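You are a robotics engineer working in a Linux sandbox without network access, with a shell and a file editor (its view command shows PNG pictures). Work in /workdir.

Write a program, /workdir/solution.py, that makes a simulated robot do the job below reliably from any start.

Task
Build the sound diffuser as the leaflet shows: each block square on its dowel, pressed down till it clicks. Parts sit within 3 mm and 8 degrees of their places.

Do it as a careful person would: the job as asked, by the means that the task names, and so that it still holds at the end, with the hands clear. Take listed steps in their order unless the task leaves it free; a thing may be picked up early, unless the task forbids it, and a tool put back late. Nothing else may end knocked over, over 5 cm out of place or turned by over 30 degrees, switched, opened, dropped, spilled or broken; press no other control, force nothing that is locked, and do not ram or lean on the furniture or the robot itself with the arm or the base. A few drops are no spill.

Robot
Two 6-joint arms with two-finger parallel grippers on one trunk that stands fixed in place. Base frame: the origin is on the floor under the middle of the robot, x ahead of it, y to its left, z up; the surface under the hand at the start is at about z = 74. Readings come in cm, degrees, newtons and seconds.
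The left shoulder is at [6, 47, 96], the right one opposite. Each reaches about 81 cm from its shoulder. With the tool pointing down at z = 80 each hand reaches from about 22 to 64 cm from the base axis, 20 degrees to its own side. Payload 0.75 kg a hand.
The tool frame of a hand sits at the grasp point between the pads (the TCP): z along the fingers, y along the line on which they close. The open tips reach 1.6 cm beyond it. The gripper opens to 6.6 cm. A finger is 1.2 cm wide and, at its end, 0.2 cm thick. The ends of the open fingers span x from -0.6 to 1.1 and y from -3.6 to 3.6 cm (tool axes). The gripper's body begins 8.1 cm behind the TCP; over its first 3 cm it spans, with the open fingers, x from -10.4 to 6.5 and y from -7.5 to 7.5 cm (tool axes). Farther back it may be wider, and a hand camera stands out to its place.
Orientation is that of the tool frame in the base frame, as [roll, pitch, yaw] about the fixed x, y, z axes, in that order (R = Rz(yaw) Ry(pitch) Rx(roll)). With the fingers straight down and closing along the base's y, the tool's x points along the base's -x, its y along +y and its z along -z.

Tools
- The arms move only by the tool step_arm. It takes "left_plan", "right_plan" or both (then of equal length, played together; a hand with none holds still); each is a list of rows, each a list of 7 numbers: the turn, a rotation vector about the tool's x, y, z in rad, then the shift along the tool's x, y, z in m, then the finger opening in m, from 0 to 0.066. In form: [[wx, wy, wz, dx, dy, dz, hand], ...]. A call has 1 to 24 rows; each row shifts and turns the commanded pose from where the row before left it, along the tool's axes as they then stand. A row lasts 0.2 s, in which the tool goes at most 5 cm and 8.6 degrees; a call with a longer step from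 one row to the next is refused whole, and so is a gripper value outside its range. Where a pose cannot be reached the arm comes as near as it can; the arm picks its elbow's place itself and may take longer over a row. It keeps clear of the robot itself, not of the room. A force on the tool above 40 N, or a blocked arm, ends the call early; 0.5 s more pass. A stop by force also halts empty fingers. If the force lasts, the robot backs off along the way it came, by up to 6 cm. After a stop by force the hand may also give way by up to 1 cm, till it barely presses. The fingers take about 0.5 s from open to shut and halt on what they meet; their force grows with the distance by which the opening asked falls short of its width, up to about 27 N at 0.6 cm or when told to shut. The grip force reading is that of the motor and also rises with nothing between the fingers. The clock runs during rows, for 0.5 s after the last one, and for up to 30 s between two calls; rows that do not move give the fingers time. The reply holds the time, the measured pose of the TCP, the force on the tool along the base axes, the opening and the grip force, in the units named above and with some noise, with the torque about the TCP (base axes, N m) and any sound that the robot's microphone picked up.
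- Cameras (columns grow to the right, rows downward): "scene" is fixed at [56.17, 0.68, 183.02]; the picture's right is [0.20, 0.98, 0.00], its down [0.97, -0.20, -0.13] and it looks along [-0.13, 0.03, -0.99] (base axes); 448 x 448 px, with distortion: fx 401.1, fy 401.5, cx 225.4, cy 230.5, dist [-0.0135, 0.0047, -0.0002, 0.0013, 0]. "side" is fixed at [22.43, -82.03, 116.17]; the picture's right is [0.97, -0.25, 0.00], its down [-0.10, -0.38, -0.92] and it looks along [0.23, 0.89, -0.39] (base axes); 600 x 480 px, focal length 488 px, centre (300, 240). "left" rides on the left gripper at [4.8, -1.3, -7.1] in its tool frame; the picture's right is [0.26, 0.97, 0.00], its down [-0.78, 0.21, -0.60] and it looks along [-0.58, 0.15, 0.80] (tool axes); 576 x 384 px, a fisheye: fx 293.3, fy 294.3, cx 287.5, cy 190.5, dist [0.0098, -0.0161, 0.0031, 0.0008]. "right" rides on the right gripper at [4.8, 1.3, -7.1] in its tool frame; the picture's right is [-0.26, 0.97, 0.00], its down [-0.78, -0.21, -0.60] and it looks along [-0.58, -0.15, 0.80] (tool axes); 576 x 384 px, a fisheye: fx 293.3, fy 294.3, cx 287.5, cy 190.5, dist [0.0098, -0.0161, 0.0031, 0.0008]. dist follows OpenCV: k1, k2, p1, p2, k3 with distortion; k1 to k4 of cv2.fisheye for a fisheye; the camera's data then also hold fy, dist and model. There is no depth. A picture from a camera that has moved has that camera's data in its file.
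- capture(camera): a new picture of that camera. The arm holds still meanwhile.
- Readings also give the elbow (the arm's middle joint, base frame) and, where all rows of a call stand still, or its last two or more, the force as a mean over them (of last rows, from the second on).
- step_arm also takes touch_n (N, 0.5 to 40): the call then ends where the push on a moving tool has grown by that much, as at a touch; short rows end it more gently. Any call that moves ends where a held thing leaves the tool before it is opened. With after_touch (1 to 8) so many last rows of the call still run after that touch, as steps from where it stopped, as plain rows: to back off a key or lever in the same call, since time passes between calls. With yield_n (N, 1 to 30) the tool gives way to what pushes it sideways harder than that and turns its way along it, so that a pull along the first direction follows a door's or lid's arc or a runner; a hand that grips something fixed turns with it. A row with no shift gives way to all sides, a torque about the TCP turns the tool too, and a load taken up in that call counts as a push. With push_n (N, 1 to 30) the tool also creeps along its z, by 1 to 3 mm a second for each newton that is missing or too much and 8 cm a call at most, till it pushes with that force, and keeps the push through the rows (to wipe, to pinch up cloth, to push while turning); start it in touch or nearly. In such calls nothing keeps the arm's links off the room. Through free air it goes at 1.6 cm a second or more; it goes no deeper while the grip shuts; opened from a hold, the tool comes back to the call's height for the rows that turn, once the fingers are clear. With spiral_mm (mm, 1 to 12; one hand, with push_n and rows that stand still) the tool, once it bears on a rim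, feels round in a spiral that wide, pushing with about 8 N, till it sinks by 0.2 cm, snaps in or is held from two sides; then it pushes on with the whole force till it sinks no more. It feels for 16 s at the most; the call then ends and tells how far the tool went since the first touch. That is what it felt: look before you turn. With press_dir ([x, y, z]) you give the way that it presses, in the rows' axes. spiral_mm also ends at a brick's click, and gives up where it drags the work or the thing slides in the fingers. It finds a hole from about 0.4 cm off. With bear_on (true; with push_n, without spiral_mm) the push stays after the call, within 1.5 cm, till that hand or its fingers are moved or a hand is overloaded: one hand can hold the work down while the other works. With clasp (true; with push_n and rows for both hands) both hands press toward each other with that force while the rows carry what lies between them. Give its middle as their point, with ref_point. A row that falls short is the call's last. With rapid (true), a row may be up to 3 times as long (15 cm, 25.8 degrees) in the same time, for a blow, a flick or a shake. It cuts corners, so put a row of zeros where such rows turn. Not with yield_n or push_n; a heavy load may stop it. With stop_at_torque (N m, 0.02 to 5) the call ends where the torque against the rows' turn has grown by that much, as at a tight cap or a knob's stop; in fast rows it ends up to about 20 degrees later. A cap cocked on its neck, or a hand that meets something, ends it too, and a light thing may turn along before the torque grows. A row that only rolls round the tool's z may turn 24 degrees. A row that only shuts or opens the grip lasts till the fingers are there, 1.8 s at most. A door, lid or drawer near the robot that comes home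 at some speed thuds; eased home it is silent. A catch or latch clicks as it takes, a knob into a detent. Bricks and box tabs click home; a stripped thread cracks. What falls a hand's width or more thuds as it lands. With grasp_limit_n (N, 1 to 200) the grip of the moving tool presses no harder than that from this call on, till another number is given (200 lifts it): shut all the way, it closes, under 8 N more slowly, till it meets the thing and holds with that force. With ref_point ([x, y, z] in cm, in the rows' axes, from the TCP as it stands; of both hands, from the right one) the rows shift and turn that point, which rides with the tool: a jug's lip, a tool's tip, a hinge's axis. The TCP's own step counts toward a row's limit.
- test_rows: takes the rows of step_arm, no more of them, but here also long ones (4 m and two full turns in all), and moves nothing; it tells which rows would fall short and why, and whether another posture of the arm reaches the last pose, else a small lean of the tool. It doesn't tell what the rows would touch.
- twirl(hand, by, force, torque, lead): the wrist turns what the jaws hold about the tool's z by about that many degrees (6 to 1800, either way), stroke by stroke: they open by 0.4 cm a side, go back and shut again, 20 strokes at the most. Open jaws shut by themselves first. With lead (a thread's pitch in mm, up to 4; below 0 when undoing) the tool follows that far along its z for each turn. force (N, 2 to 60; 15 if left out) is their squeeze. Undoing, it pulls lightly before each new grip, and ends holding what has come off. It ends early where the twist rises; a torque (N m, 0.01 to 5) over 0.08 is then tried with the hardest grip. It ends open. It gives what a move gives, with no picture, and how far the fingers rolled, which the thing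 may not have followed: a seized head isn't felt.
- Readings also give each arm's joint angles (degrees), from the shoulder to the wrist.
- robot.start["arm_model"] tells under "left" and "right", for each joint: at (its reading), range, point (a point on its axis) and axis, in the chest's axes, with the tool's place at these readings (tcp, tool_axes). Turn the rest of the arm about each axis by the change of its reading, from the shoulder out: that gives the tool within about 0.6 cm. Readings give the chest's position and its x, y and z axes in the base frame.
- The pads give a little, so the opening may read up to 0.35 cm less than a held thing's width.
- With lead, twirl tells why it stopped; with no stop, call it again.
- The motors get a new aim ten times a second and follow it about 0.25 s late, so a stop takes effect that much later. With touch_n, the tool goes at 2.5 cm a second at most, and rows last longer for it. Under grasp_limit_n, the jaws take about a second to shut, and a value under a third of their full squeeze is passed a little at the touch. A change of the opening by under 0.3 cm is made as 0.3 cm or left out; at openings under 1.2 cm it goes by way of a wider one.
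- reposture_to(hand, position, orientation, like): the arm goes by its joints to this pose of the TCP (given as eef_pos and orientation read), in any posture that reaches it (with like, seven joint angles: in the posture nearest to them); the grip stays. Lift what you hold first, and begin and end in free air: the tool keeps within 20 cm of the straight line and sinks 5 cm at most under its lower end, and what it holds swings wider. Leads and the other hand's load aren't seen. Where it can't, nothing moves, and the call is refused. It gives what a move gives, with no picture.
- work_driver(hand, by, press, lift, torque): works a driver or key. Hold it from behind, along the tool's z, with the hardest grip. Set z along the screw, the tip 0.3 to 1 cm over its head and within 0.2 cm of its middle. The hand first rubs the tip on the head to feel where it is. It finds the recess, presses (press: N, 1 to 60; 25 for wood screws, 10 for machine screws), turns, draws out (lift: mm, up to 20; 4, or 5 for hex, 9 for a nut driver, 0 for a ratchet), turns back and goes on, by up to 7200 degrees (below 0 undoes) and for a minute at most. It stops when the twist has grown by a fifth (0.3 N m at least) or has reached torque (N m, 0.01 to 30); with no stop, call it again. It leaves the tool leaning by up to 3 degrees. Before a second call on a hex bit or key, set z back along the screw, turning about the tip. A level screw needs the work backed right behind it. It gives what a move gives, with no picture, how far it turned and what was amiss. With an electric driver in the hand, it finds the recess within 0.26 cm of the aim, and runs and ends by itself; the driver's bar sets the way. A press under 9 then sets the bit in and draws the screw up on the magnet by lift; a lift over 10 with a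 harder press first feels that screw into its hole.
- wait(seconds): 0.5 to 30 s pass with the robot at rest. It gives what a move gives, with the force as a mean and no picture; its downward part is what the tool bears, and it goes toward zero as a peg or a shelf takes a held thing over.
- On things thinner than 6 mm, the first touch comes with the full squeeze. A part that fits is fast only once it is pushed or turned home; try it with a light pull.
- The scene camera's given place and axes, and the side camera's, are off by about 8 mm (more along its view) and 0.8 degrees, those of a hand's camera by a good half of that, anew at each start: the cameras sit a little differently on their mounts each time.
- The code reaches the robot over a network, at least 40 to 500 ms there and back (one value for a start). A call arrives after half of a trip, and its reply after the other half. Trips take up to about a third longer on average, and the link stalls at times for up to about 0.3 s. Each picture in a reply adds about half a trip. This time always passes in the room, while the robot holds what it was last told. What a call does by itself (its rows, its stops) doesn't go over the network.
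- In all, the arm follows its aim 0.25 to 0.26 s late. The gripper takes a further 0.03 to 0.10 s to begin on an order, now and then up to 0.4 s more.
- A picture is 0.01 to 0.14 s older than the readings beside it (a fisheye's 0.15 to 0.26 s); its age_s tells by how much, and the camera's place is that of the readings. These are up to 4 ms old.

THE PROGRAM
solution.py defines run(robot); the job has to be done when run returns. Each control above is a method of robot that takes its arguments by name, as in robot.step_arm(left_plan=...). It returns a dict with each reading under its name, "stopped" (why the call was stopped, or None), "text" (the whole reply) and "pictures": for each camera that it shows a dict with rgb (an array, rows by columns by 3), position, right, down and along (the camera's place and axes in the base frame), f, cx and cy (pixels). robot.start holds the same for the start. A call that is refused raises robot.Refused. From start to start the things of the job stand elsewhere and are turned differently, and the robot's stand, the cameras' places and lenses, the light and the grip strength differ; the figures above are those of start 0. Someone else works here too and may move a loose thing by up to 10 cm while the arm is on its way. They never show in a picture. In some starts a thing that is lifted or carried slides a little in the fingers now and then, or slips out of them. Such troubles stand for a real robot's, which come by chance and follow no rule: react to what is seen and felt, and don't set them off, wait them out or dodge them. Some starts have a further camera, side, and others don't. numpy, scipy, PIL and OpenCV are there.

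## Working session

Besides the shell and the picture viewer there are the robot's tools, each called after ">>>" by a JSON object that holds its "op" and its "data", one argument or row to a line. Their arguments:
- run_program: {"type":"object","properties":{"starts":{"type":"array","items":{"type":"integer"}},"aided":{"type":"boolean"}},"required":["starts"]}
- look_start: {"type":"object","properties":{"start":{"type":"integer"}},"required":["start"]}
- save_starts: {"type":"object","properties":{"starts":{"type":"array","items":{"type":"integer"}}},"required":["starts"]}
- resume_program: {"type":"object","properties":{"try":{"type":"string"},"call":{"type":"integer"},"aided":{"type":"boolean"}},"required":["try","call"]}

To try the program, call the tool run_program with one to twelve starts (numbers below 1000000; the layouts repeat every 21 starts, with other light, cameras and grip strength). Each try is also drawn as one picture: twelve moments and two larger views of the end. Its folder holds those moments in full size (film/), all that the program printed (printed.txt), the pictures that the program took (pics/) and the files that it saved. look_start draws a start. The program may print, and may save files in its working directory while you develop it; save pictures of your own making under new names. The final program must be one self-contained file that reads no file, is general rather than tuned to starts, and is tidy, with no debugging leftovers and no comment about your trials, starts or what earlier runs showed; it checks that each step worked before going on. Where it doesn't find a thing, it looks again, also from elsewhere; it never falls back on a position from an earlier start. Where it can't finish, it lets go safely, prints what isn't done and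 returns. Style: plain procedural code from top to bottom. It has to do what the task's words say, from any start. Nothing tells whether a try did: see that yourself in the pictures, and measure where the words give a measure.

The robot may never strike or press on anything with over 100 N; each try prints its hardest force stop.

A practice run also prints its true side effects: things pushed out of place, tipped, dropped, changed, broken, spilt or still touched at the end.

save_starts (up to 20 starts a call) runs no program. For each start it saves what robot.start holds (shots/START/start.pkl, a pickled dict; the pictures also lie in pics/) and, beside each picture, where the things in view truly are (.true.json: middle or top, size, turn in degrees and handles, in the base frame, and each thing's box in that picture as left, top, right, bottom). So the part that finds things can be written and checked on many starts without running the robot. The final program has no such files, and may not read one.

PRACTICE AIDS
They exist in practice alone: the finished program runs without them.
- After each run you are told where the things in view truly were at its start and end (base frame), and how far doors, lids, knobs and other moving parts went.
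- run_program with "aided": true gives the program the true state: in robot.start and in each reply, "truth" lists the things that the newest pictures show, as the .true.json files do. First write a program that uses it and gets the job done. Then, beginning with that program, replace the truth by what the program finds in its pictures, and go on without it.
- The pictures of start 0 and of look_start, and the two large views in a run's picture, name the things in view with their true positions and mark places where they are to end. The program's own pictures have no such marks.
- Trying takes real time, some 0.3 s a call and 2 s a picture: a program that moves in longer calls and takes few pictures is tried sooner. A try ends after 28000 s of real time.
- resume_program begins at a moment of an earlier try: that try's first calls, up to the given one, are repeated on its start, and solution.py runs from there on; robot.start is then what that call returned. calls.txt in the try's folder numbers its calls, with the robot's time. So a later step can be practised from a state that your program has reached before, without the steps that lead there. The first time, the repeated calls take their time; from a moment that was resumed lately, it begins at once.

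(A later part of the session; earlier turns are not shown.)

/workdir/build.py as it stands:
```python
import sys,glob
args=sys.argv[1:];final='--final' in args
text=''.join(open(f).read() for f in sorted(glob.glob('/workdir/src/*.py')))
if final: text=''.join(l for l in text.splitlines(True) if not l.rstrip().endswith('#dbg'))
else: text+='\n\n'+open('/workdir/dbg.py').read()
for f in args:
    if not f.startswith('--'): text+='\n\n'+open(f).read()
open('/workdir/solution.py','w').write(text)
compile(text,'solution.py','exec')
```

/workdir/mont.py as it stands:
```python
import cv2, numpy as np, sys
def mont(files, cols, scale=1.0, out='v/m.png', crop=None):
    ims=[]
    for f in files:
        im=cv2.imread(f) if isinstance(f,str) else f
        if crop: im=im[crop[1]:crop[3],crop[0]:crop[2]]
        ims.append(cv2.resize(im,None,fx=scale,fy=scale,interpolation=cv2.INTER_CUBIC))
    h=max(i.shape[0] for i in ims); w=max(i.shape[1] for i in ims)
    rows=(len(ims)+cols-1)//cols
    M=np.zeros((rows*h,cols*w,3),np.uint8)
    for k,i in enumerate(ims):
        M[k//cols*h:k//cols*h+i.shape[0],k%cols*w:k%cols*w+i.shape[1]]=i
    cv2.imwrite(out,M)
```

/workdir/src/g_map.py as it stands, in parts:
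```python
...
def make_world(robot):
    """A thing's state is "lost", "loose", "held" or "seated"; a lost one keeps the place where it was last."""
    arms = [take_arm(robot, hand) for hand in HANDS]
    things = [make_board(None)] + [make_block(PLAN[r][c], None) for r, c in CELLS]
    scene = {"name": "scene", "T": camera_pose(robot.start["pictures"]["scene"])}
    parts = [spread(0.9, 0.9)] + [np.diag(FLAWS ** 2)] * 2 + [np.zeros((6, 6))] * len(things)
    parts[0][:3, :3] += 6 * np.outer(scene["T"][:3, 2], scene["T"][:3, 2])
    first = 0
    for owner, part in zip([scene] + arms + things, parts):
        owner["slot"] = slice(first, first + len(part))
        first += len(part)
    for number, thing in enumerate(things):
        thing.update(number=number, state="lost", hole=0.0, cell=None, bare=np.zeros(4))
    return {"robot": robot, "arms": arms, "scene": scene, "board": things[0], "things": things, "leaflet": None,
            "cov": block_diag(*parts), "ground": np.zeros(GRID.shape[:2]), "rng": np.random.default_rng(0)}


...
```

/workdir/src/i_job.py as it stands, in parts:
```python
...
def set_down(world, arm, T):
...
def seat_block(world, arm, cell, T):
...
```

```bash
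cd /workdir; cat src/i_job.py; cat dev.py
```

```text
# ---------------------------------------------------------------- looking round

def park_pose(world, arm):
    """A place beside the work at which the arm hides least of the table from the scene camera."""
    side, pic = np.sign(arm["shoulder"][1]), world["robot"].start["pictures"]["scene"]
    table = np.stack(np.meshgrid(np.arange(28, 70, 3), np.arange(-36, 48, 3), [TABLE]), -1).reshape(-1, 3)
    poses = [pointing([x, y * side, 105], heading * side * RAD) for x, y, heading in ((26, 50, 0), (19, 27, -57), (16, 68, 64))]
    hidden = []
    for T in poses:
        view = {"pic": pic, "rig": world["scene"]["T"], "mount": np.eye(4), "mask": np.zeros(pic["rgb"].shape[:2], np.uint8)}
        for hull in arm_hulls(arm, inverse(arm, T)):
            hide(view, hull, 3)
        hidden.append(1 - in_sight(view, pixels(view, table)).mean() + 0.03 * len(hidden))
    return poses[np.argmin(hidden)]


def park(world):
    if world["busy"]:
        travel(world, world["busy"], world["busy"]["park"], 0)
        world["busy"] = None


def employ(world, arm):
    """Only one arm at a time is over the table."""
    if world["busy"] is not arm:
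        park(world)
    world["busy"] = arm


def swing(arm, T):
    """A move high over the near part of the table, where nothing stands that tall."""
    follow(arm, paced(arm, [arm["q"], joints_for(arm, T)], 4.0), 1)


def first_survey(world):
    """Find the things, and each arm's and camera's errors, from the scene camera and a tour of each hand."""
    robot, views = world["robot"], []
    for arm in world["arms"]:
        arm["park"] = park_pose(world, arm)
        swing(arm, arm["park"])
    look(world, world["scene"])
    for arm in world["arms"]:
        side, shots = np.sign(arm["shoulder"][1]), []
        for x, y, heading in ((38, 38, -60), (44, 20, -70), (36, 6, -10), (35, 20, 35)):
            swing(arm, pointing([x, y * side, TABLE + 20], heading * side * RAD))
            shots.append((robot.capture(camera=arm["name"])["pictures"][arm["name"]], arm["q"], arm["sense"]))
        arm["mount"] = find_mount([shot[0] for shot in shots], arm["nominal_mount"], WIDE_OPEN)
        for pic, arm["q"], arm["sense"] in shots:
            arm["way"] = 1.0
            views.append(digest(world, arm, pic)["view"])
        swing(arm, arm["park"])
    world["leaflet"] = find_leaflet(views + [look(world, world["scene"])["view"]])


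def look_at(world, points, normals):
    arm, T = choose_viewpoint(world, np.array(points), np.array(normals))
    employ(world, arm)
    travel(world, arm, T)
    return look(world, arm)


def lost(world):
    return [thing for thing in world["things"] if thing["state"] == "lost"]


def seek(world):
    """Look for the lost things: with the scene camera, then with the hands, first where they were last."""
    say('  SEEK', [t['kind'] for t in lost(world)])  #dbg
    park(world)
    look(world, world["scene"])
    table = np.stack(np.meshgrid(np.arange(28, 76, 4), np.arange(-44, 58, 4), [TABLE + 2]), -1).reshape(-1, 3)
    for k in range(8):
        if not lost(world) or not len(table):
            break
        last = [thing["T"][:3, 3] for thing in lost(world) if thing["T"] is not None]
        points = table[np.linalg.norm(table - last[k % len(last)], axis=1) < 13] if last and k < 3 else []
        points = points if len(points) else table
        view = look_at(world, points, np.tile(EZ, (len(points), 1)))["view"]
        table = table[~in_sight(view, pixels(view, table), 30) | (np.linalg.norm(table - eye_of(view), axis=1) > 38)]
    for thing in lost(world):
        thing["sought"] = True


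def make_sure_of_board(world):
    """The bare cell tells which way round the board lies."""
    board = world["board"]
    for _ in range(4):
        if board["state"] == "lost":
            raise Setback("the board is not found")
        if len(on_board(world)) > 1 or board["bare"][0] - board["bare"][1:].max() > 3:
            return
        look_at(world, [apply(board["T"], dowel_foot((r, c)) + EZ) for r in (1, 2) for c in (1, 2)], [EZ] * 4)


def make_sure_of_holes(world, kind):
    """Look at the ends of the loose blocks of a kind till it is clear where their holes are."""
    for _ in range(5):
        unsure = [t for t in known(world) if t["kind"] == kind and not t["cell"] and t["hole"] < 0.9]
        if not unsure:
            return
        faces = [end_face(block, end) for block in unsure for end in (-1, 1)]
        faces = [face for face in faces if face[2, 2] > -0.5]
        say('  holes', [(t['T'][:3, 3], t['hole']) for t in unsure])  #dbg
        look_at(world, [face[:3, 3] for face in faces], [face[:3, 2] for face in faces])


# ---------------------------------------------------------------- taking, turning and seating blocks

def tips_above(block_top, T):
    """How far the tool must rise from T for its fingertips to clear a block's top."""
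    return max(block_top - (T[2, 3] - 1.7), 0) + 1.5


def pick(world, arm, block, grip, opening):
    employ(world, arm)
    arm["opening"], planned = opening, block["T"]
    above = tips_above(corners(block)[:, 2].max(), block["T"] @ grip)
    travel(world, arm, raised(block["T"] @ grip, above))
    for _ in range(3):
        stir(world, [block], on_level(0.25, 4))
        result = look(world, arm)
        moved = gap(planned, block["T"])
        if block["state"] != "loose" or block["hole"] < 0.5 or np.linalg.norm(moved[:3]) > 2.5 or np.linalg.norm(moved[3:]) > 0.4:
            raise Setback("the %s block is not as it was" % block["kind"])
        miss = gap(true_pose(arm), raised(block["T"] @ grip, above))
        say('    hover miss', deg(miss), 'moved', deg(moved), block['number'] in result['right'])  #dbg
        if np.linalg.norm(miss[:2]) < 0.5 and np.linalg.norm(miss[3:]) < 4 * RAD:
            break
        glide(arm, raised(block["T"] @ grip, above), 1.0, 1)
    glide(arm, block["T"] @ grip, 1.0)
    if gap(true_pose(arm), block["T"] @ grip)[2] < -0.7:
        raise Setback("the fingers met something")
    say('    grip miss', deg(gap(true_pose(arm), block['T'] @ grip)), arm['force'])  #dbg
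    set_fingers(arm, SHUT)
    send(arm, [arm["aim"]])
    if abs(arm["width"] - SIDE + 0.1) > 0.45:
        raise Setback("the fingers did not close on the block")
    block.update(state="held", hold=inv(true_pose(arm)) @ block["T"], seen=True)
    arm["held"] = block
    glide(arm, raised(true_pose(arm), 3.0), 1.0, 1)
    look_with_block(world, arm)


def look_with_block(world, arm):
    before = arm["held"]["hold"]  #dbg
    result = look(world, arm)
    say('    hold change', deg(gap(before, arm['held']['hold'])), arm['held']['seen'], result['view']['held'][:3], 'width', arm['width'])  #dbg
    if arm["width"] < SIDE - 0.7:
        raise Setback("the block has slipped out")
    return result


def held_pose(arm):
    return true_pose(arm) @ arm["held"]["hold"]


def bring(arm, T, pace=0.7, rest=0, learn=True):
    glide(arm, T @ inv(arm["held"]["hold"]), pace, rest, learn)


def let_go(arm, top):
    set_fingers(arm, OPEN)
    arm["held"] = None
    glide(arm, raised(true_pose(arm), tips_above(top, true_pose(arm))), 1.0, 1, False)


def set_down(world, arm, T):
    block = arm["held"]
    travel(world, arm, raised(T, 2.0) @ inv(block["hold"]))
    look_with_block(world, arm)
    if clearances([heights(world, 0.2)], T, outline(dict(block, T=np.eye(4))) * [1, 1, 1])[0] < -0.7:
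        raise Setback("the place is not free any more")
    bring(arm, raised(T, 0.5))
    bring(arm, raised(T, -0.05), 0.4, 0, False)
    say('    set down miss', deg(gap(held_pose(arm), T)), arm['force'])  #dbg
    put(world, block, shifted(T, (held_pose(arm) - T)[:3, 3] * [1, 1, 0]), on_level(0.3, 4))
    let_go(arm, corners(block)[:, 2].max())
    look(world, arm)


def foot_miss(arm, seat):
    """From the seat to where the held block's lower end is."""
    foot = -EZ * arm["held"]["half"][2]
    return apply(held_pose(arm), foot) - apply(seat, foot)


def line_up(world, arm, cell, yaw, offset):
    """Hold the block at an offset from its seat, as exactly as the camera and the joints allow."""
    for looks in range(4):
        for _ in range(3):
            seat = seat_pose(world["board"], cell, yaw)
            miss = foot_miss(arm, seat) - offset
            if np.linalg.norm(miss[:2]) < 0.07 and abs(miss[2]) < 0.25 and np.linalg.norm(gap(held_pose(arm), seat)[3:]) < 1.0 * RAD:
                break
            bring(arm, shifted(seat, offset), 0.7, 1)
        look_with_block(world, arm)
        if world["board"]["state"] == "lost" or np.linalg.norm(seat_pose(world["board"], cell)[:3, 3] - seat[:3, 3]) > 2:
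            raise Setback("the board has moved")
        seen = foot_miss(arm, seat_pose(world["board"], cell, yaw)) - offset
        say('    line up', offset, 'read', miss * 10, 'seen', seen * 10, 'turn', deg(gap(held_pose(arm), seat))[3:], arm['force'])  #dbg
        if np.linalg.norm(seen[:2]) < 0.09 + 0.02 * looks and seen[2] > -0.35:
            return


def lower_onto_dowel(world, arm, cell, yaw):
    """Take the block down past each neighbour's top and onto the dowel; tells whether it went."""
    sides = [(step, length) for step, length in neighbours(world, cell) if 0 in step]
    for level in sorted({length for _, length in sides} | {DOWEL_HEIGHT}, reverse=True):
        away = -sum(np.r_[step, 0] for step, length in sides if length == level) * np.ones(3)
        for attempt in range(4):
            aside = world["board"]["T"][:3, :3] @ (0.08 * away + (attempt > 1) * world["rng"].normal(size=3) * [0.07, 0.07, 0])
            line_up(world, arm, cell, yaw, aside + EZ * (level + 0.5))
            seat = seat_pose(world["board"], cell, yaw)
            bring(arm, shifted(seat, aside + EZ * (level - 0.7)), 0.4, 0, False)
            say('    level', level, 'foot', foot_miss(arm, seat) * 10, arm['force'])  #dbg
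            if foot_miss(arm, seat)[2] < level - 0.35:
                break
            bring(arm, shifted(seat, aside + EZ * (level + 0.6)), 0.7, 1, False)
        else:
            return False
    return True


def press(arm, forces):
    """Press straight down, harder and harder, till there is a click."""
    for newtons in forces:
        if arm["clicks"]:
            break
        bear_down(arm, newtons)
        say('    press', newtons, 'z %.2f' % true_pose(arm)[2, 3], arm['force'], arm['clicks'])  #dbg
    ease_off(arm)


def seat_block(world, arm, cell, T):
    block, board = arm["held"], world["board"]
    yaw = np.round(rotvec(board["T"][:3, :3].T @ T[:3, :3])[2] / (np.pi / 2)) * np.pi / 2
    entry = entry_height(world, cell)
    travel(world, arm, raised(T, entry) @ inv(block["hold"]))
    look_with_block(world, arm)
    if board["state"] == "lost" or np.linalg.norm(seat_pose(board, cell)[:3, 3] - T[:3, 3]) > 2:
        raise Setback("the board has moved")
    bring(arm, raised(seat_pose(board, cell, yaw), entry - 0.5), 0.7, 1)
    arm["clicks"] = 0
    if not lower_onto_dowel(world, arm, cell, yaw):
        raise Setback("the block does not go onto its dowel")
    bring(arm, raised(seat_pose(board, cell, yaw), -0.1), 0.4, 0, False)
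    press(arm, (8, 14, 20))
    if not arm["clicks"]:
        send(arm, [arm["aim"]])
        look_with_block(world, arm)
        say('    no click', foot_miss(arm, seat_pose(board, cell, yaw)) * 10)  #dbg
        if foot_miss(arm, seat_pose(board, cell, yaw))[2] > 0.9:
            raise Setback("the block does not go onto its dowel")
    put_on_board(world, block, cell, seat_pose(board, cell, yaw))
    block["home"] = arm["clicks"] > 0
    let_go(arm, corners(block)[:, 2].max())
    stir(world, on_board(world), on_level(0.1, 0.7))
    look(world, arm)


def press_home(world, block):
    """Press a block that is on its dowel down with the shut fingertips."""
    top = apply(block["T"], EZ * block["half"][2])
    heading, tilt, roll = np.meshgrid(np.arange(24) * np.pi / 12, np.arange(0, 56, 9) * RAD, [0, np.pi])
    T = pointing(top, heading.ravel(), tilt.ravel(), roll.ravel())
    tips = np.array([[FINGER[0][0, 0], 0, TIP[2]], [FINGER[0][1, 0], 0, TIP[2]]])
    T[:, :3, 3] -= T[:, :3, :3] @ tips.mean(0) - np.outer(abs(T[:, 2, 0]) * (tips[0, 0] - tips[1, 0]) / 2, EZ)
    maps = [heights(world, 0.15, block), heights(world, 1.0, block)]
    cost = np.array([pose_costs(world, arm, T, maps, 2.0, 0.5, 0.0) + 0.2 * (arm is not world["busy"]) for arm in world["arms"]])
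    if not np.isfinite(cost.min()):
        raise Setback("no way to press the block")
    hand, k = np.unravel_index(cost.argmin(), cost.shape)
    arm, touch = world["arms"][hand], inv(block["T"]) @ T[k]
    employ(world, arm)
    arm["opening"] = OPEN
    travel(world, arm, raised(T[k], 2.2))
    look(world, arm)
    if block["state"] != "seated":
        raise Setback("the board has moved")
    set_fingers(arm, 0.0)
    glide(arm, raised(block["T"] @ touch, 1.2), 0.7)
    glide(arm, raised(block["T"] @ touch, -0.1), 0.4, 0, False)
    arm["clicks"], block["pressed"] = 0, block.get("pressed", 0) + 1
    try:
        press(arm, (12, 20, 26, 31, 35))
    finally:
        block["home"] = arm["clicks"] > 0
    glide(arm, raised(true_pose(arm), 2.5), 1.0, 0, False)
    set_fingers(arm, OPEN)


# ---------------------------------------------------------------- the job

def next_cell(world):
    """The leaflet's order, lowest blocks first; among equals the cell that is hardest to reach."""
    taken = [thing["cell"] for thing in world["things"]]
    return min((cell for cell in CELLS if cell not in taken), default=None, key=lambda cell: (
        LENGTH[PLAN[cell[0]][cell[1]]],
        -min(np.linalg.norm(seat_pose(world["board"], cell)[:3, 3] - arm["shoulder"]) for arm in world["arms"])))


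def fetch(world, cell):
    """Take up the block that gets to this cell most easily."""
    kind = PLAN[cell[0]][cell[1]]
    make_sure_of_holes(world, kind)
    blocks = [t for t in known(world) if t["kind"] == kind and not t["cell"] and t["hole"] >= 0.5]
    for leeway in (0.0, 0.0, 1.0) if blocks else ():
        plan = make_plan(world, cell, leeway)
        (cost, arm, grip), block = min(((choose_grip(world, plan, b, leeway), b) for b in blocks), key=lambda e: e[0][0])
        say('  FETCH', cell, kind, block['T'][:3, 3], block['T'][:3, 2], 'cost %.1f' % cost, arm['name'], 'grip', grip[:3, 3], grip[:3, 2], grip[:3, 0], 'clock', DBG.get('clock'))  #dbg
        if np.isfinite(cost):
            return pick(world, arm, block, grip, OPEN - 0.7 * leeway)
    for thing in lost(world):
        thing["sought"] = False
    raise Setback("no %s block can be taken" % kind)


def next_step(world):
    """Do the next piece of the job; tells whether any was left."""
    arm = world["busy"]
    if arm and arm["held"] and world["board"]["state"] != "lost":
        cell = next_cell(world)
        T, is_seat = choose_station(world, arm, cell)
        seat_block(world, arm, cell, T) if is_seat else set_down(world, arm, T)
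        return True
    look(world, world["scene"])
    if any(not thing.get("sought") for thing in lost(world)) or world["board"]["state"] == "lost":
        seek(world)
    make_sure_of_board(world)
    unclicked = [block for block in on_board(world)[1:] if not block["home"] and block.get("pressed", 0) < 2]
    if unclicked:
        press_home(world, unclicked[0])
    elif next_cell(world) is None:
        return False
    elif not (arm and arm["held"]):
        fetch(world, next_cell(world))
    return True


def recover(world):
    """After a setback: note a lost block, free the fingers and draw the hand up."""
    arm = world["busy"]
    if arm is None:
        return
    if not arm["in_step"]:
        get_in_step(arm)
    if arm["held"] and arm["width"] < SIDE - 0.7:
        arm["held"].update(state="lost", T=frame(None, np.r_[true_pose(arm)[:2, 3], TABLE + 2]), hole=0.0, sought=False)
        arm["held"] = None
    if not arm["held"]:
        set_fingers(arm, OPEN)
    maps, here = [heights(world, 1.0)], true_pose(arm)
    lifts = np.arange(0.0, 13.0)
    poses = raised(here, lifts)
    usable = room(arm, joints_for(arm, poses, arm["q"])) > -3
    clear = clearances(maps, poses, carried_points(arm))[0] > 1.5
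    lift = lifts[usable & clear][0] if (usable & clear).any() else lifts[usable].max(initial=0)
    if lift:
        glide(arm, raised(here, lift), 1.0, 0, False)


def run(robot):
    world = make_world(robot)
    world["busy"], setbacks = None, 0
    DBG['world'] = world  #dbg
    first_survey(world)
    for _ in range(200):
        try:
            if setbacks % 1:
                setbacks += 0.5
                recover(world)
            if setbacks > 20 or not next_step(world):
                break
        except (Setback, robot.Refused) as trouble:
            say('SETBACK', trouble)  #dbg
            setbacks = int(setbacks) + 0.5
    park(world)
    look(world, world["scene"])
    print("seated", sum(bool(t.get("home")) for t in world["things"]), "setbacks", setbacks, "clock", DBG["clock"], "looks", DBG.get("n"))
import pickle, json, glob, numpy as np, cv2
from mont import mont
def load_src(G):
    G.setdefault('DBG',{});G.setdefault('say',lambda *a:None);G.setdefault('report',lambda *a:None);G.setdefault('dump',lambda **k:None);G.setdefault('deg',lambda g:np.r_[g[:3]*10,np.degrees(g[3:])].round(1))
    for f in sorted(glob.glob('/workdir/src/*.py')):
        exec(compile(open(f).read(),f,'exec'),G)
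def shot(i):
    s=pickle.load(open('/workdir/shots/%d/start.pkl'%i,'rb'))
    T={}
    for c in s['pictures']:
        for t in json.load(open('/workdir/shots/%d/pics/000_%s.true.json'%(i,c)))['things']:
            T[(t['name'],tuple(t['centre']))]=t
    return s,list(T.values())
def truth_pose(t):
    from scipy.spatial.transform import Rotation as R
    T=np.eye(4);T[:3,3]=t['centre']
    if t['tilt']>45:
        T[:3,:3]=R.from_euler('ZY',[t['yaw'],t['tilt']],degrees=True).as_matrix()
    else:
        T[:3,:3]=R.from_euler('z',t['yaw'],degrees=True).as_matrix()
    return T
np.set_printoptions(precision=2,suppress=True,linewidth=160)
def draw(view,scale=2,G=None):
    im=cv2.resize(view['pic']['rgb'][...,::-1],None,fx=scale,fy=scale,interpolation=cv2.INTER_CUBIC)
    c,_=cv2.findContours(view['mask'],cv2.RETR_LIST,cv2.CHAIN_APPROX_NONE)
    for k in c: cv2.polylines(im,[np.int32((k+.5)*scale)],True,(255,120,0),1)
    if 'edges' in view:
        for uv,g,ok in zip(*view['edges']):
            cv2.circle(im,tuple(np.int32(((uv+.5)*scale-.5)*16)),16,(0,255,0) if ok else (0,0,255),-1,cv2.LINE_AA,4)
    return im
KC=np.array([[60,60,60],[0,140,200],[200,255,255],[0,60,255],[200,200,0],[200,0,160]])
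def kinds_img(view): return (view['kinds']@KC).astype(np.uint8)
def truth_bodies(T,G):
    B=[]
    for t in T:
        k=t['name'].split()[0]
        if k=='diffuser':
            R=G['rz'](np.radians(t['yaw']+90.));B.insert(0,G['make_board'](G['frame'](R,np.array(t['centre'])+R@[-1.2,0,0])))
        else:
            P=truth_pose(t)
            if k=='cream' and abs(P[2,3]-75.2)<.11: P[2,3]=75.25
            B.append(G['make_block'](k,P))
    return B
def read_log(folder):
    L=[]
    with open(folder+'/log.pkl','rb') as f:
        while True:
            try: L.append(pickle.load(f))
            except EOFError: return L
def all_truth(L):
    T={}
    for l in L:
        for t in (l.get('truth') or l.get('start',{}).get('truth',[])): T[(t['name'],tuple(np.round(np.array(t['centre'])/2)))]=t
    return list(T.values())
```

```bash
cd /workdir; python3 - <<'E'
import re
p='src/g_map.py';s=open(p).read()
s=s.replace('''thing.update(number=number, state="lost", hole=0.0, cell=None, bare=np.zeros(4))''','''thing.update(number=number, state="lost", hole=0.0, cell=None, bare=np.zeros(4), sought=False, home=False, pressed=0)''')
s=s.replace('''"leaflet": None,
            "cov"''','''"leaflet": None,
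            "busy": None, "cov"''')
open(p,'w').write(s)
p='src/i_job.py';s=open(p).read()
s=s.replace('block.get("pressed", 0) + 1','block["pressed"] + 1').replace('block.get("pressed", 0) < 2','block["pressed"] < 2').replace('thing.get("sought")','thing["sought"]')
s=s.replace(' * [1, 1, 1])[0]',')[0]')
s=s.replace('''        seat_block(world, arm, cell, T) if is_seat else set_down(world, arm, T)
''','''        if is_seat:
            seat_block(world, arm, cell, T)
        else:
            set_down(world, arm, T)
''')
open(p,'w').write(s)
E
python3 build.py
```

```text
(no output)
```

>>> {"op": "run_program", "data": {
  "starts": [21],
  "aided": true
}}

```text
start 21: the program ran to its end; ended at 797 s after 529 calls; force stops 0; side effects: none; picture: runs/012_start21/film.png
truly, at the start (base frame, cm): diffuser board middle [42.7, 4.4, 74.6], turned 87.0 degrees; cream diffuser block middle [35.7, 18.4, 75.2], turned -78.0 degrees; cream diffuser block middle [33.8, -11.7, 75.2], turned -101.0 degrees; cream diffuser block middle [34.9, -29.9, 75.2], turned 162.0 degrees; cream diffuser block middle [47.6, -28.6, 75.2], turned 134.0 degrees; orange diffuser block middle [34.1, 26.0, 76.0], turned -125.0 degrees; orange diffuser block middle [56.0, 21.7, 76.0], turned 171.0 degrees; orange diffuser block middle [44.7, 22.9, 76.0], turned -23.0 degrees; orange diffuser block middle [44.7, -11.0, 76.0], turned 59.0 degrees; teal diffuser block middle [56.9, 33.9, 76.0], turned -8.0 degrees; teal diffuser block middle [33.4, -20.4, 76.0], turned -67.0 degrees; teal diffuser block middle [61.1, 10.5, 76.0], turned 64.0 degrees; teal diffuser block middle [71.2, -25.0, 76.0], turned -13.0 degrees; brown diffuser block middle [58.9, -7.9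, 76.0], turned 55.0 degrees; brown diffuser block middle [34.3, 36.1, 76.0], turned 130.0 degrees; brown diffuser block middle [48.9, -19.6, 76.0], turned 24.0 degrees
truly, at the end (base frame, cm): diffuser board middle [42.0, 4.6, 74.6], turned 87.0 degrees; cream diffuser block middle [49.6, 6.3, 76.5], turned 86.0 degrees; cream diffuser block middle [49.1, -2.1, 76.5], turned 86.0 degrees; cream diffuser block middle [36.8, 2.8, 76.5], turned 87.0 degrees; cream diffuser block middle [45.7, 10.7, 76.5], turned -94.0 degrees; orange diffuser block middle [45.2, 2.3, 77.7], turned 177.0 degrees; orange diffuser block middle [49.9, 10.5, 77.7], turned 86.0 degrees; orange diffuser block middle [37.3, 11.2, 77.7], turned -94.0 degrees; orange diffuser block middle [40.8, -1.6, 77.7], turned -93.0 degrees; teal diffuser block middle [45.4, 6.5, 79.0], turned 86.0 degrees; teal diffuser block middle [49.4, 2.1, 79.0], turned -93.0 degrees; teal diffuser block middle [61.1, 10.5, 76.0], turned 64.0 degrees; teal diffuser block middle [71.2, -25.0, 76.0], turned -13.0 degrees; brown diffuser block middle [58.9, -7.9, 76.0], turned 55.0 degrees; brown diffuser block middle [34.3, 36.1, 76.0], turned 130.0 degrees; brown diffuser block middle [48.9, -19.6, 76.0], turned 24.0 degrees
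seated 10 setbacks 21.0 clock 796.9 looks 159
```

```bash
cd /workdir; ls runs/012_start21 | head -20; wc runs/012_start21/out.txt; grep -v "try \|^      \[" runs/012_start21/out.txt | cut -c1-230 | head -150
```

```text
calls.txt
film
film.png
k000.jpg
k001.jpg
k002.jpg
k003.jpg
k004.jpg
k005.jpg
k006.jpg
k007.jpg
k008.jpg
k009.jpg
k010.jpg
k011.jpg
k012.jpg
k013.jpg
k014.jpg
k015.jpg
k016.jpg
  585  9362 50056 runs/012_start21/out.txt
  FETCH (3, 0) cream [ 34.8  -11.71  75.25] [-0. -0.  1.] cost 3.5 right grip [ 0.01 -0.    1.07] [-0.41  0.   -0.91] [ 0.91 -0.   -0.41] clock 45.4
      travel right [ 34.8 -11.7  79.7] k 2 len 73 risk 0.3 fault 0.00 goal [ 56.59  46.94  71.34 -11.52  83.98 159.58]
    hover miss [-1.4  1.7  6.8  1.1  0.3 -2.1] moved [-1.6 -1.3  0.  -0.   0.  -2. ] True
    grip miss [-1.7 -1.2 -1.5 -0.1  0.4 -0.3] [-1.3 -2.4  1.6]
    hold change [ 5.3  1.1 11.9 -0.3 -0.2 -0.2] True (([92., 92.]), 1476.0, 8.0) width 3.89
    station 0 [50.86 -2.37 76.45] cost 0.2 seat [0.19 0.17  inf  inf]
      travel right [50.82 -2.53 81.45] k 2 len 63 risk 0.5 fault 0.00 goal [ 40.55  56.99  48.    18.69  60.72 -53.53]
    hold change [ 0.1  0.1 -0.1  0.1  0.3 -0.3] True (([92., 90.]), 1457.0, 29.0) width 3.89
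    hold change [-0.1  0.  -0.1  0.   0.   0. ] True (([92., 91.]), 1451.0, 37.0) width 3.89
    line up [0.  0.  1.8] read [-0.31 -0.16 -1.37] seen [-0.27 -0.25 -1.06] turn [ 0.2  0.1 -0.2] [ 7.9  6.8 -1.5]
    level 1.3 foot [ 0.14 -0.14  7.43] [-1.3 -0.3  1.8]
    press 8 z 78.95 [2.8 4.5 7. ] 1
  FETCH (3, 2) cream [36.55 18.4  75.25] [-0. -0.  1.] cost 3.3 left grip [ 0.01 -0.    0.87] [-0.41  0.   -0.91] [ 0.91 -0.   -0.41] clock 80.5
      travel right [ 26. -50. 105.] k 2 len 75 risk 0.6 fault 0.00 goal [ -7.49 -30.37 120.55  -1.02  90.13  -7.36]
      travel left [36.56 18.39 79.7 ] k 2 len 69 risk 0.3 fault 0.00 goal [ 48.87  40.17  84.78 -12.29  77.93 157.43]
    hover miss [ 0.4 -0.8  2.5 -0.7  0.3  0.3] moved [-0.8 -0.5  0.   0.   0.   0.4] True
    grip miss [-0.7  3.7  1.   0.1  0.1 -0.1] [-3.1  4.   1.7]
    hold change [0. 0. 0. 0. 0. 0.] False (([58., 31.]), 963.0, 12.0) width 3.93
    station 0 [51.09  5.77 76.45] cost 3.2 seat [3.18  inf  inf 3.18]
      travel left [51.09  6.21 79.72] k 2 len 55 risk 0.6 fault 0.00 goal [ 35.74  55.3   54.6   23.57  61.27 -65.16]
    hold change [0. 0. 0. 0. 0. 0.] False (([57., 23.]), 911.0, 155.0) width 3.93
    hold change [0. 0. 0. 0. 0. 0.] False (([63., 15.]), 795.0, 150.0) width 3.93
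    line up [0.  0.  1.8] read [ 0.09 -0.26 -0.32] seen [ 0.01  0.57 -0.79] turn [-0.2  0.3  0.3] [ 5.5 -3.5 -2.8]
    level 1.3 foot [ 4.27 -4.24 15.89] [ 0.1 -1.4  1.7]
    hold change [0. 0. 0. 0. 0. 0.] False (([63., 13.]), 769.0, 153.0) width 3.93
    line up [0.  0.  1.8] read [-1.58  0.67 -2.27] seen [-0.74  0.7  -0.1 ] turn [0.  0.1 0. ] [-4.3  2.1 -0.7]
    hold change [0. 0. 0. 0. 0. 0.] False (([107.,  35.]), 935.0, 200.0) width 3.93
    line up [0.  0.  1.8] read [ 2.03 -1.85  3.44] seen [ 0.47 -0.35  1.32] turn [-0.   0.2 -0.3] [ 2.4 -2.7  0.4]
    level 1.3 foot [ 2.47 -2.99 12.83] [-1.3  1.4  2.9]
    hold change [0. 0. 0. 0. 0. 0.] False (([58., 11.]), 713.0, 56.0) width 3.93
    line up [0.08 0.03 1.8 ] read [ 1.1  -1.79  0.1 ] seen [-1.07  1.76 -1.39] turn [-0.1 -0.2  0. ] [ 7.2 -5.2 -3.3]
    hold change [0. 0. 0. 0. 0. 0.] False (([108.,  35.]), 911.0, 263.0) width 3.93
    line up [0.08 0.03 1.8 ] read [ 0.09 -0.18 -0.24] seen [ 0.08  0.26 -0.03] turn [-0.2  0.2 -0. ] [-6.4  4.7  0.5]
    level 1.3 foot [ 4.23 -2.77 13.8 ] [0.3 0.1 1.7]
    hold change [0. 0. 0. 0. 0. 0.] False (([61., 11.]), 692.0, 111.0) width 3.93
    line up [-0.06  0.03  1.8 ] read [-0.74 -0.32  1.19] seen [-0.95 -1.15  1.92] turn [ 0.1 -0.1  0. ] [-6.2  3.9  0.6]
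    hold change [0. 0. 0. 0. 0. 0.] False (([108.,  36.]), 970.0, 219.0) width 3.93
    line up [-0.06  0.03  1.8 ] read [2.13 0.29 1.12] seen [-1.25  0.72 -1.45] turn [ 0.  -0.1 -0.2] [ 6.9 -4.6 -2.3]
    hold change [0. 0. 0. 0. 0. 0.] False (([61., 16.]), 722.0, 93.0) width 3.93
    line up [-0.06  0.03  1.8 ] read [ 2.08 -0.49  0.09] seen [-0.88  1.67 -3.01] turn [-0.3  0.1  0.1] [ 5.8 -3.4 -2.6]
    hold change [0. 0. 0. 0. 0. 0.] False (([55., 24.]), 877.0, 240.0) width 3.93
    line up [-0.06  0.03  1.8 ] read [-0.8   1.79 -2.2 ] seen [ 0.4   1.58 -0.49] turn [-0.2  0.1 -0.3] [ 3.  -0.4 -2.1]
    level 1.3 foot [ 1.8  -0.89 14.56] [0.  1.6 1.3]
SETBACK the block does not go onto its dowel
    station 0 [50.96  5.94 76.45] cost 3.2 seat [3.18  inf  inf 3.18]
      travel left [50.96  6.38 79.72] k 2 len 1 risk 0.7 fault 0.00 goal [ 35.61  54.54  56.07  23.72  60.92 -65.68]
    hold change [0. 0. 0. 0. 0. 0.] False (([57., 23.]), 789.0, 238.0) width 3.93
    hold change [0. 0. 0. 0. 0. 0.] False (([109.,  34.]), 910.0, 241.0) width 3.93
    line up [0.  0.  1.8] read [ 0.61 -0.44  1.09] seen [-0.85  1.15 -2.12] turn [-0.2  0.1  0.1] [-3.3  1.7  0.6]
    hold change [0. 0. 0. 0. 0. 0.] False (([64., 15.]), 784.0, 113.0) width 3.93
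    line up [0.  0.  1.8] read [-0.9   0.54 -1.73] seen [-1.43  1.33 -1.83] turn [-0.2 -0.   0.2] [ 7.3 -4.3 -2. ]
    hold change [0. 0. 0. 0. 0. 0.] False (([106.,  28.]), 978.0, 222.0) width 3.93
    line up [0.  0.  1.8] read [-0.15 -0.47 -2.04] seen [-0.28  0.3  -2.14] turn [-0.2 -0.1 -0.2] [-6.7  5.5  0. ]
    level 1.3 foot [-0.29 -0.25  7.33] [ 1.9 -1.8  1.6]
    press 8 z 77.21 [-3.1  2.4 11.8] 0
    press 14 z 77.13 [ 5.6 -2.9 18. ] 1
      WRONG [('cream', (3, 0), ([50.46, -2.62, 76.45]), ([69., 50.]), 226.0, 264.0)]
  FETCH (0, 1) cream [ 35.33 -30.26  75.25] [0. 0. 1.] cost 3.0 right grip [-0.18  0.    0.86] [-0.21  0.   -0.98] [ 0.98 -0.   -0.21] clock 180.5
      travel left [ 26.  50. 105.] k 2 len 71 risk 0.1 fault 0.00 goal [ -8.3  -29.38 120.07   0.51  91.85  -5.83]
      travel right [ 35.17 -30.21  79.7 ] k 2 len 54 risk 0.2 fault 0.00 goal [  26.03   21.65  116.78    8.89   51.37 -142.91]
    hover miss [-0.3 -0.3 -2.   0.   0.5 -0.6] moved [-1.6  0.3 -0.   0.  -0.  -0.5] True
    grip miss [-2.9 -2.8 -2.2 -0.5  0.6 -0.3] [-0.3 -0.1  1.7]
    hold change [-0.7 -4.  -0.8 -0.   0.4 -0.3] True (([95., 93.]), 1692.0, 1.0) width 3.93
    station 0 [38.01  2.51 76.45] cost 3.0 seat [3.02 3.02  inf  inf]
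      travel right [37.97  2.44 79.85] k 2 len 55 risk 3.9 fault 0.00 goal [ 56.09  51.58  59.28   5.5   59.21 -33.81]
    hold change [ 0.1 -0.1  0.4  0.4 -1.7  0.2] True (([94., 91.]), 1688.0, 8.0) width 3.93
    hold change [ 0.   0.  -0.   0.1  0.  -0. ] True (([94., 89.]), 1690.0, 6.0) width 3.93
    line up [0.  0.  1.8] read [0.6  0.83 0.89] seen [1.12 1.5  0.95] turn [-0.1  0.4  0. ] [ 1.7  3.3 -0.6]
    hold change [ 0.   0.  -0.1  0.   0.  -0. ] True (([95., 92.]), 1688.0, 10.0) width 3.93
    line up [0.  0.  1.8] read [-0.44  0.32 -0.27] seen [-0.88  0.37 -0.42] turn [ 0.1  0.  -0. ] [ 3.   5.7 -2.7]
    level 1.3 foot [-0.44 -0.42  5.29] [0.2 1.2 1.7]
    press 8 z 77.35 [ 3.3  3.3 11.6] 1
  FETCH (2, 3) cream [ 48.16 -28.97  75.25] [-0. -0.  1.] cost 7.3 right grip [0.   0.35 0.8 ] [ 0.  0. -1.] [-0. -1. -0.] clock 222.2
      travel right [ 48.41 -29.22  79.7 ] k 2 len 53 risk 0.6 fault 0.00 goal [23.79 33.75 92.96 -1.55 53.34 70.05]
    hover miss [-2.2 -2.2 -3.1 -0.7 -0.1 -0.1] moved [ 0.1  0.4 -0.  -0.  -0.  -0.2] True
    grip miss [ 1.7 -2.4 -0.8 -0.4 -0.4  0.4] [1.2 1.2 1.1]
    hold change [-0.2  0.4  0.2  0.  -0.6  0.1] True (([97., 96.]), 1700.0, 2.0) width 3.91
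    station 11 [ 35.   -10.    75.25] cost 7.3 seat [inf inf inf inf]
      travel right [34.94 -9.97 78.11] k 2 len 52 risk 1.3 fault 0.00 goal [ 53.28  37.51  89.65  -2.13  53.6  -67.88]
      WRONG [('cream', (3, 0), ([50.5 , -2.35, 76.45]), ([30., 19.]), 149.0, 127.0)]
    hold change [ 0.4  0.1  3.1 -0.4  1.5  0.5] True (([97., 96.]), 1646.0, 4.0) width 3.93
    set down miss [ 0.8  0.3 -0.5  0.3 -0.   0.2] [-3.7 -5.3  5.7]
      WRONG [('cream', (0, 1), ([38.  ,  2.4 , 76.45]), ([24., 21.]), 75.0, 55.0), ('cream', (3, 0), ([50.45, -2.39, 76.45]), ([36., 25.]), 194.0, 138.0)]
  FETCH (2, 3) cream [ 34.93 -10.01  75.25] [ 0. -0.  1.] cost 3.3 left grip [0.   0.01 0.87] [-0.   -0.41 -0.91] [ 0.    0.91 -0.41] clock 250.4
      travel right [ 26. -50. 105.] k 2 len 60 risk 0.0 fault 0.00 goal [ -7.84 -30.27 120.81  -1.19  89.93  -7.42]
      travel left [ 34.93 -10.01  79.7 ] k 2 len 84 risk 0.4 fault 0.00 goal [63.82 54.45 56.56 -2.88 47.39 10.31]
      WRONG [('cream', (3, 0), ([50.57, -2.33, 76.45]), ([21.,  2.]), 33.0, 196.0)]
    hover miss [ 2.3 -1.5  1.7 -0.8  0.4 -0. ] moved [-0.3  1.2 -0.  -0.  -0.  -0.5] True
    grip miss [ 0.7  0.1  1.7 -0.6  0.3  0.3] [-2.8  6.   1.7]
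      WRONG [('cream', (3, 0), ([50.48, -2.33, 76.45]), ([0., 0.]), 8.0, 87.0)]
    hold change [-2.4 -0.5  0.6 -0.1 -1.3  0.2] True (([109., 101.]), 2303.0, 0.0) width 3.93
    station 0 [46.76 10.47 76.45] cost 3.2 seat [ inf  inf 3.16 3.16]
      travel left [46.72 10.53 80.87] k 2 len 39 risk 0.7 fault 0.00 goal [ 35.05  41.49  79.15  25.41  51.48 -70.26]
      WRONG [('cream', (3, 2), ([50.78,  6.12, 76.45]), ([18., 17.]), 72.0, 42.0)]
    hold change [ 0.5 -0.   1.1  0.2 -2.   0.6] True (([110.,  89.]), 2256.0, 56.0) width 3.93
      WRONG [('cream', (3, 0), ([50.48, -2.35, 76.45]), ([60., 28.]), 135.0, 167.0)]
    hold change [ 0.1  0.   0.  -0.2  0.1  0. ] True (([110.,  99.]), 2239.0, 77.0) width 3.93
    line up [0.  0.  1.8] read [ 0.59 -0.7   0.95] seen [-0.59  0.74 -1.65] turn [-0.3  0.2 -0.1] [-4.5  3.1 -0.5]
      WRONG [('cream', (3, 0), ([50.47, -2.38, 76.45]), ([60., 30.]), 140.0, 159.0)]
    hold change [ 0.  0. -0. -0. -0.  0.] True (([110., 100.]), 2258.0, 60.0) width 3.93
    line up [0.  0.  1.8] read [-0.24  0.02 -1.48] seen [-0.68  0.7  -1.61] turn [-0.2  0.1  0. ] [ 2.9 -1.4 -0.5]
    level 1.3 foot [-0.2  -0.61  7.41] [-3.7  2.3  1.1]
    press 8 z 77.40 [ 3.6 -2.2  9.9] 0
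    press 14 z 77.38 [ 3.7 -2.8 17.6] 0
    press 20 z 77.32 [ 5.9 -4.9 20.5] 1
      WRONG [('cream', (3, 0), ([50.47, -2.4 , 76.45]), ([59., 39.]), 180.0, 141.0)]
  FETCH (2, 1) orange [34.74 26.28 76.  ] [-0.57 -0.82 -0.  ] cost 1.8 left grip [-0.32  0.    0.81] [ 0.71  0.   -0.71] [-0.71  0.   -0.71] clock 295.4
      travel left [34.28 25.61 81.2 ] k 2 len 32 risk 0.2 fault 0.00 goal [ 58.56  30.77 111.11 -43.51  69.76 -35.19]
    hover miss [ 1.3 -2.4 -0.1  0.8  0.3 -0.5] moved [-1.2 -0.8  0.   0.  -0.  -0.4] True
    grip miss [-0.2 -1.7 -0.7  0.  -0.1  0. ] [-2.6  3.7  1.7]
    hold change [0.1 0.  0.1 0.2 0.5 0.6] True (([88., 88.]), 3336.0, 0.0) width 3.91
    station 0 [46.29  2.28 77.7 ] cost 4.2 seat [ inf 4.24 4.24  inf]
      travel left [45.93  2.27 82.07] k 2 len 49 risk 0.7 fault 0.00 goal [ 59.82  46.92  75.5  -56.92  47.92  97.79]
      WRONG [('cream', (2, 3), ([46.62, 10.65, 76.45]), ([112.,  85.]), 631.0, 381.0)]
    hold change [-0.2  0.2  0.7 -0.1  0.5 -0.1] True (([86., 78.]), 3278.0, 3.0) width 3.91
      WRONG [('cream', (2, 3), ([46.62, 10.67, 76.45]), ([115.,  89.]), 539.0, 455.0)]
    hold change [ 0.   0.  -0.1 -0.  -0.2 -0. ] True (([86., 76.]), 3286.0, 0.0) width 3.91
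    line up [0.  0.  1.8] read [-0.45 -0.49 -0.97] seen [-0.99 -0.88 -1.24] turn [-0.2 -0.1  0.2] [ 2.6 -5.7 -2.5]
      WRONG [('cream', (2, 3), ([46.62, 10.68, 76.45]), ([116.,  86.]), 558.0, 456.0)]
    hold change [ 0.  0.  0. -0.  0. -0.] True (([86., 76.]), 3286.0, 0.0) width 3.91
    line up [0.  0.  1.8] read [-0.16 -0.08 -0.3 ] seen [-0.58 -0.05 -1.02] turn [-0.2 -0.2  0. ] [ 2.5 -6.3 -3.8]
    level 1.3 foot [0.7  0.26 7.22] [-2.   4.5  2. ]
    press 8 z 78.57 [-0.3 -0.3 10.5] 0
    press 14 z 78.56 [ 1.  -2.6 16.1] 0
    press 20 z 78.47 [ 1.5 -4.3 18.9] 1
      WRONG [('cream', (2, 3), ([46.62, 10.7 , 76.45]), ([103.,  74.]), 553.0, 339.0)]
  FETCH (3, 3) orange [56.85 21.91 76.  ] [-0.99  0.16 -0.  ] cost 5.9 left grip [ 0.8  -0.    0.35] [-1.  0.  0.] [-0.  0. -1.] clock 333.0
      travel left [56.5  21.96 81.2 ] k 2 len 62 risk 0.3 fault 0.00 goal [  26.51   53.19   52.34   -0.19   76.65 -160.04]
      WRONG [('cream', (3, 2), ([50.74,  6.3 , 76.45]), ([19.,  5.]), 28.0, 50.0), ('cream', (3, 0), ([50.44, -2.16, 76.45]), ([10.,  2.]), 14.0, 21.0)]
    hover miss [-1.7  0.4 -1.2  0.4  0.2 -0.3] moved [-0.6 -0.3  0.  -0.  -0.   0. ] True
    grip miss [ 0.8  0.1  0.6  0.1 -0.4  0.1] [ 2.1 -0.5  1.3]
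    hold change [ 0.   0.3 -0.9  0.1 -0.4  0.4] True (([154., 135.]), 3615.0, 0.0) width 3.89
    station 47 [46. 41. 76.] cost 5.8 seat [inf inf inf inf]
      travel left [46.31 41.34 78.61] k 2 len 58 risk 0.1 fault 0.00 goal [  7.81  28.6  106.03   0.86  47.44  62.8 ]
    hold change [-0.1  0.1  7.1 -0.2 -2.4  0.5] True (([145., 134.]), 3172.0, 0.0) width 3.89
    set down miss [ 0.6  1.5 -0.6  0.4 -0.2 -0.5] [-3.9  0.6  2.2]
  FETCH (3, 3) orange [46.1  40.92 76.  ] [0.6 0.8 0. ] cost 1.9 left grip [ 0.32 -0.    2.26] [-0.71  0.   -0.71] [ 0.71 -0.   -0.71] clock 367.5
      travel left [47.47 42.72 81.2 ] k 2 len 9 risk 0.3 fault 0.00 goal [-7.78 46.7  77.91 30.52 92.57 37.96]
    hover miss [-0.5  0.3  0.7  0.  -0.7  0.7] moved [-0.2 -0.4  0.   0.   0.   0.5] True
    grip miss [ 0.9  1.2  0.2  0.1 -0.7  0.2] [-5.6 -0.3  2.4]
    hold change [ 0.9 -0.5 -0.2 -0.6  0.3  0.6] True (([116., 114.]), 3162.0, 0.0) width 3.89
    station 0 [50.77 10.5  77.7 ] cost 1.2 seat [1.2 inf inf 1.2]
      travel left [50.75 10.68 83.64] k 2 len 55 risk 0.5 fault 0.00 goal [ 26.11  44.47  77.01  54.64  55.18 -95.78]
      WRONG [('cream', (0, 1), ([37.84,  2.6 , 76.45]), ([67., 36.]), 146.0, 229.0)]
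    hold change [-0.3  0.   0.4  0.  -1.4 -0. ] True (([115., 110.]), 3167.0, 0.0) width 3.89
      WRONG [('cream', (0, 1), ([37.8 ,  2.59, 76.45]), ([57., 30.]), 137.0, 242.0)]
    hold change [ 0.  -0.1 -0.1  0.1 -0.   0. ] True (([115., 109.]), 3175.0, 0.0) width 3.89
    line up [0.08 0.08 3.  ] read [ 0.82 -0.56  1.76] seen [0.57 0.83 0.8 ] turn [0.  0.5 0.2] [-0.2 -0.1  1.4]
      WRONG [('cream', (0, 1), ([37.78,  2.58, 76.45]), ([57., 29.]), 140.0, 239.0)]
    hold change [ 0.  -0.  -0.1 -0.  -0.   0. ] True (([115., 110.]), 3176.0, 0.0) width 3.89
```

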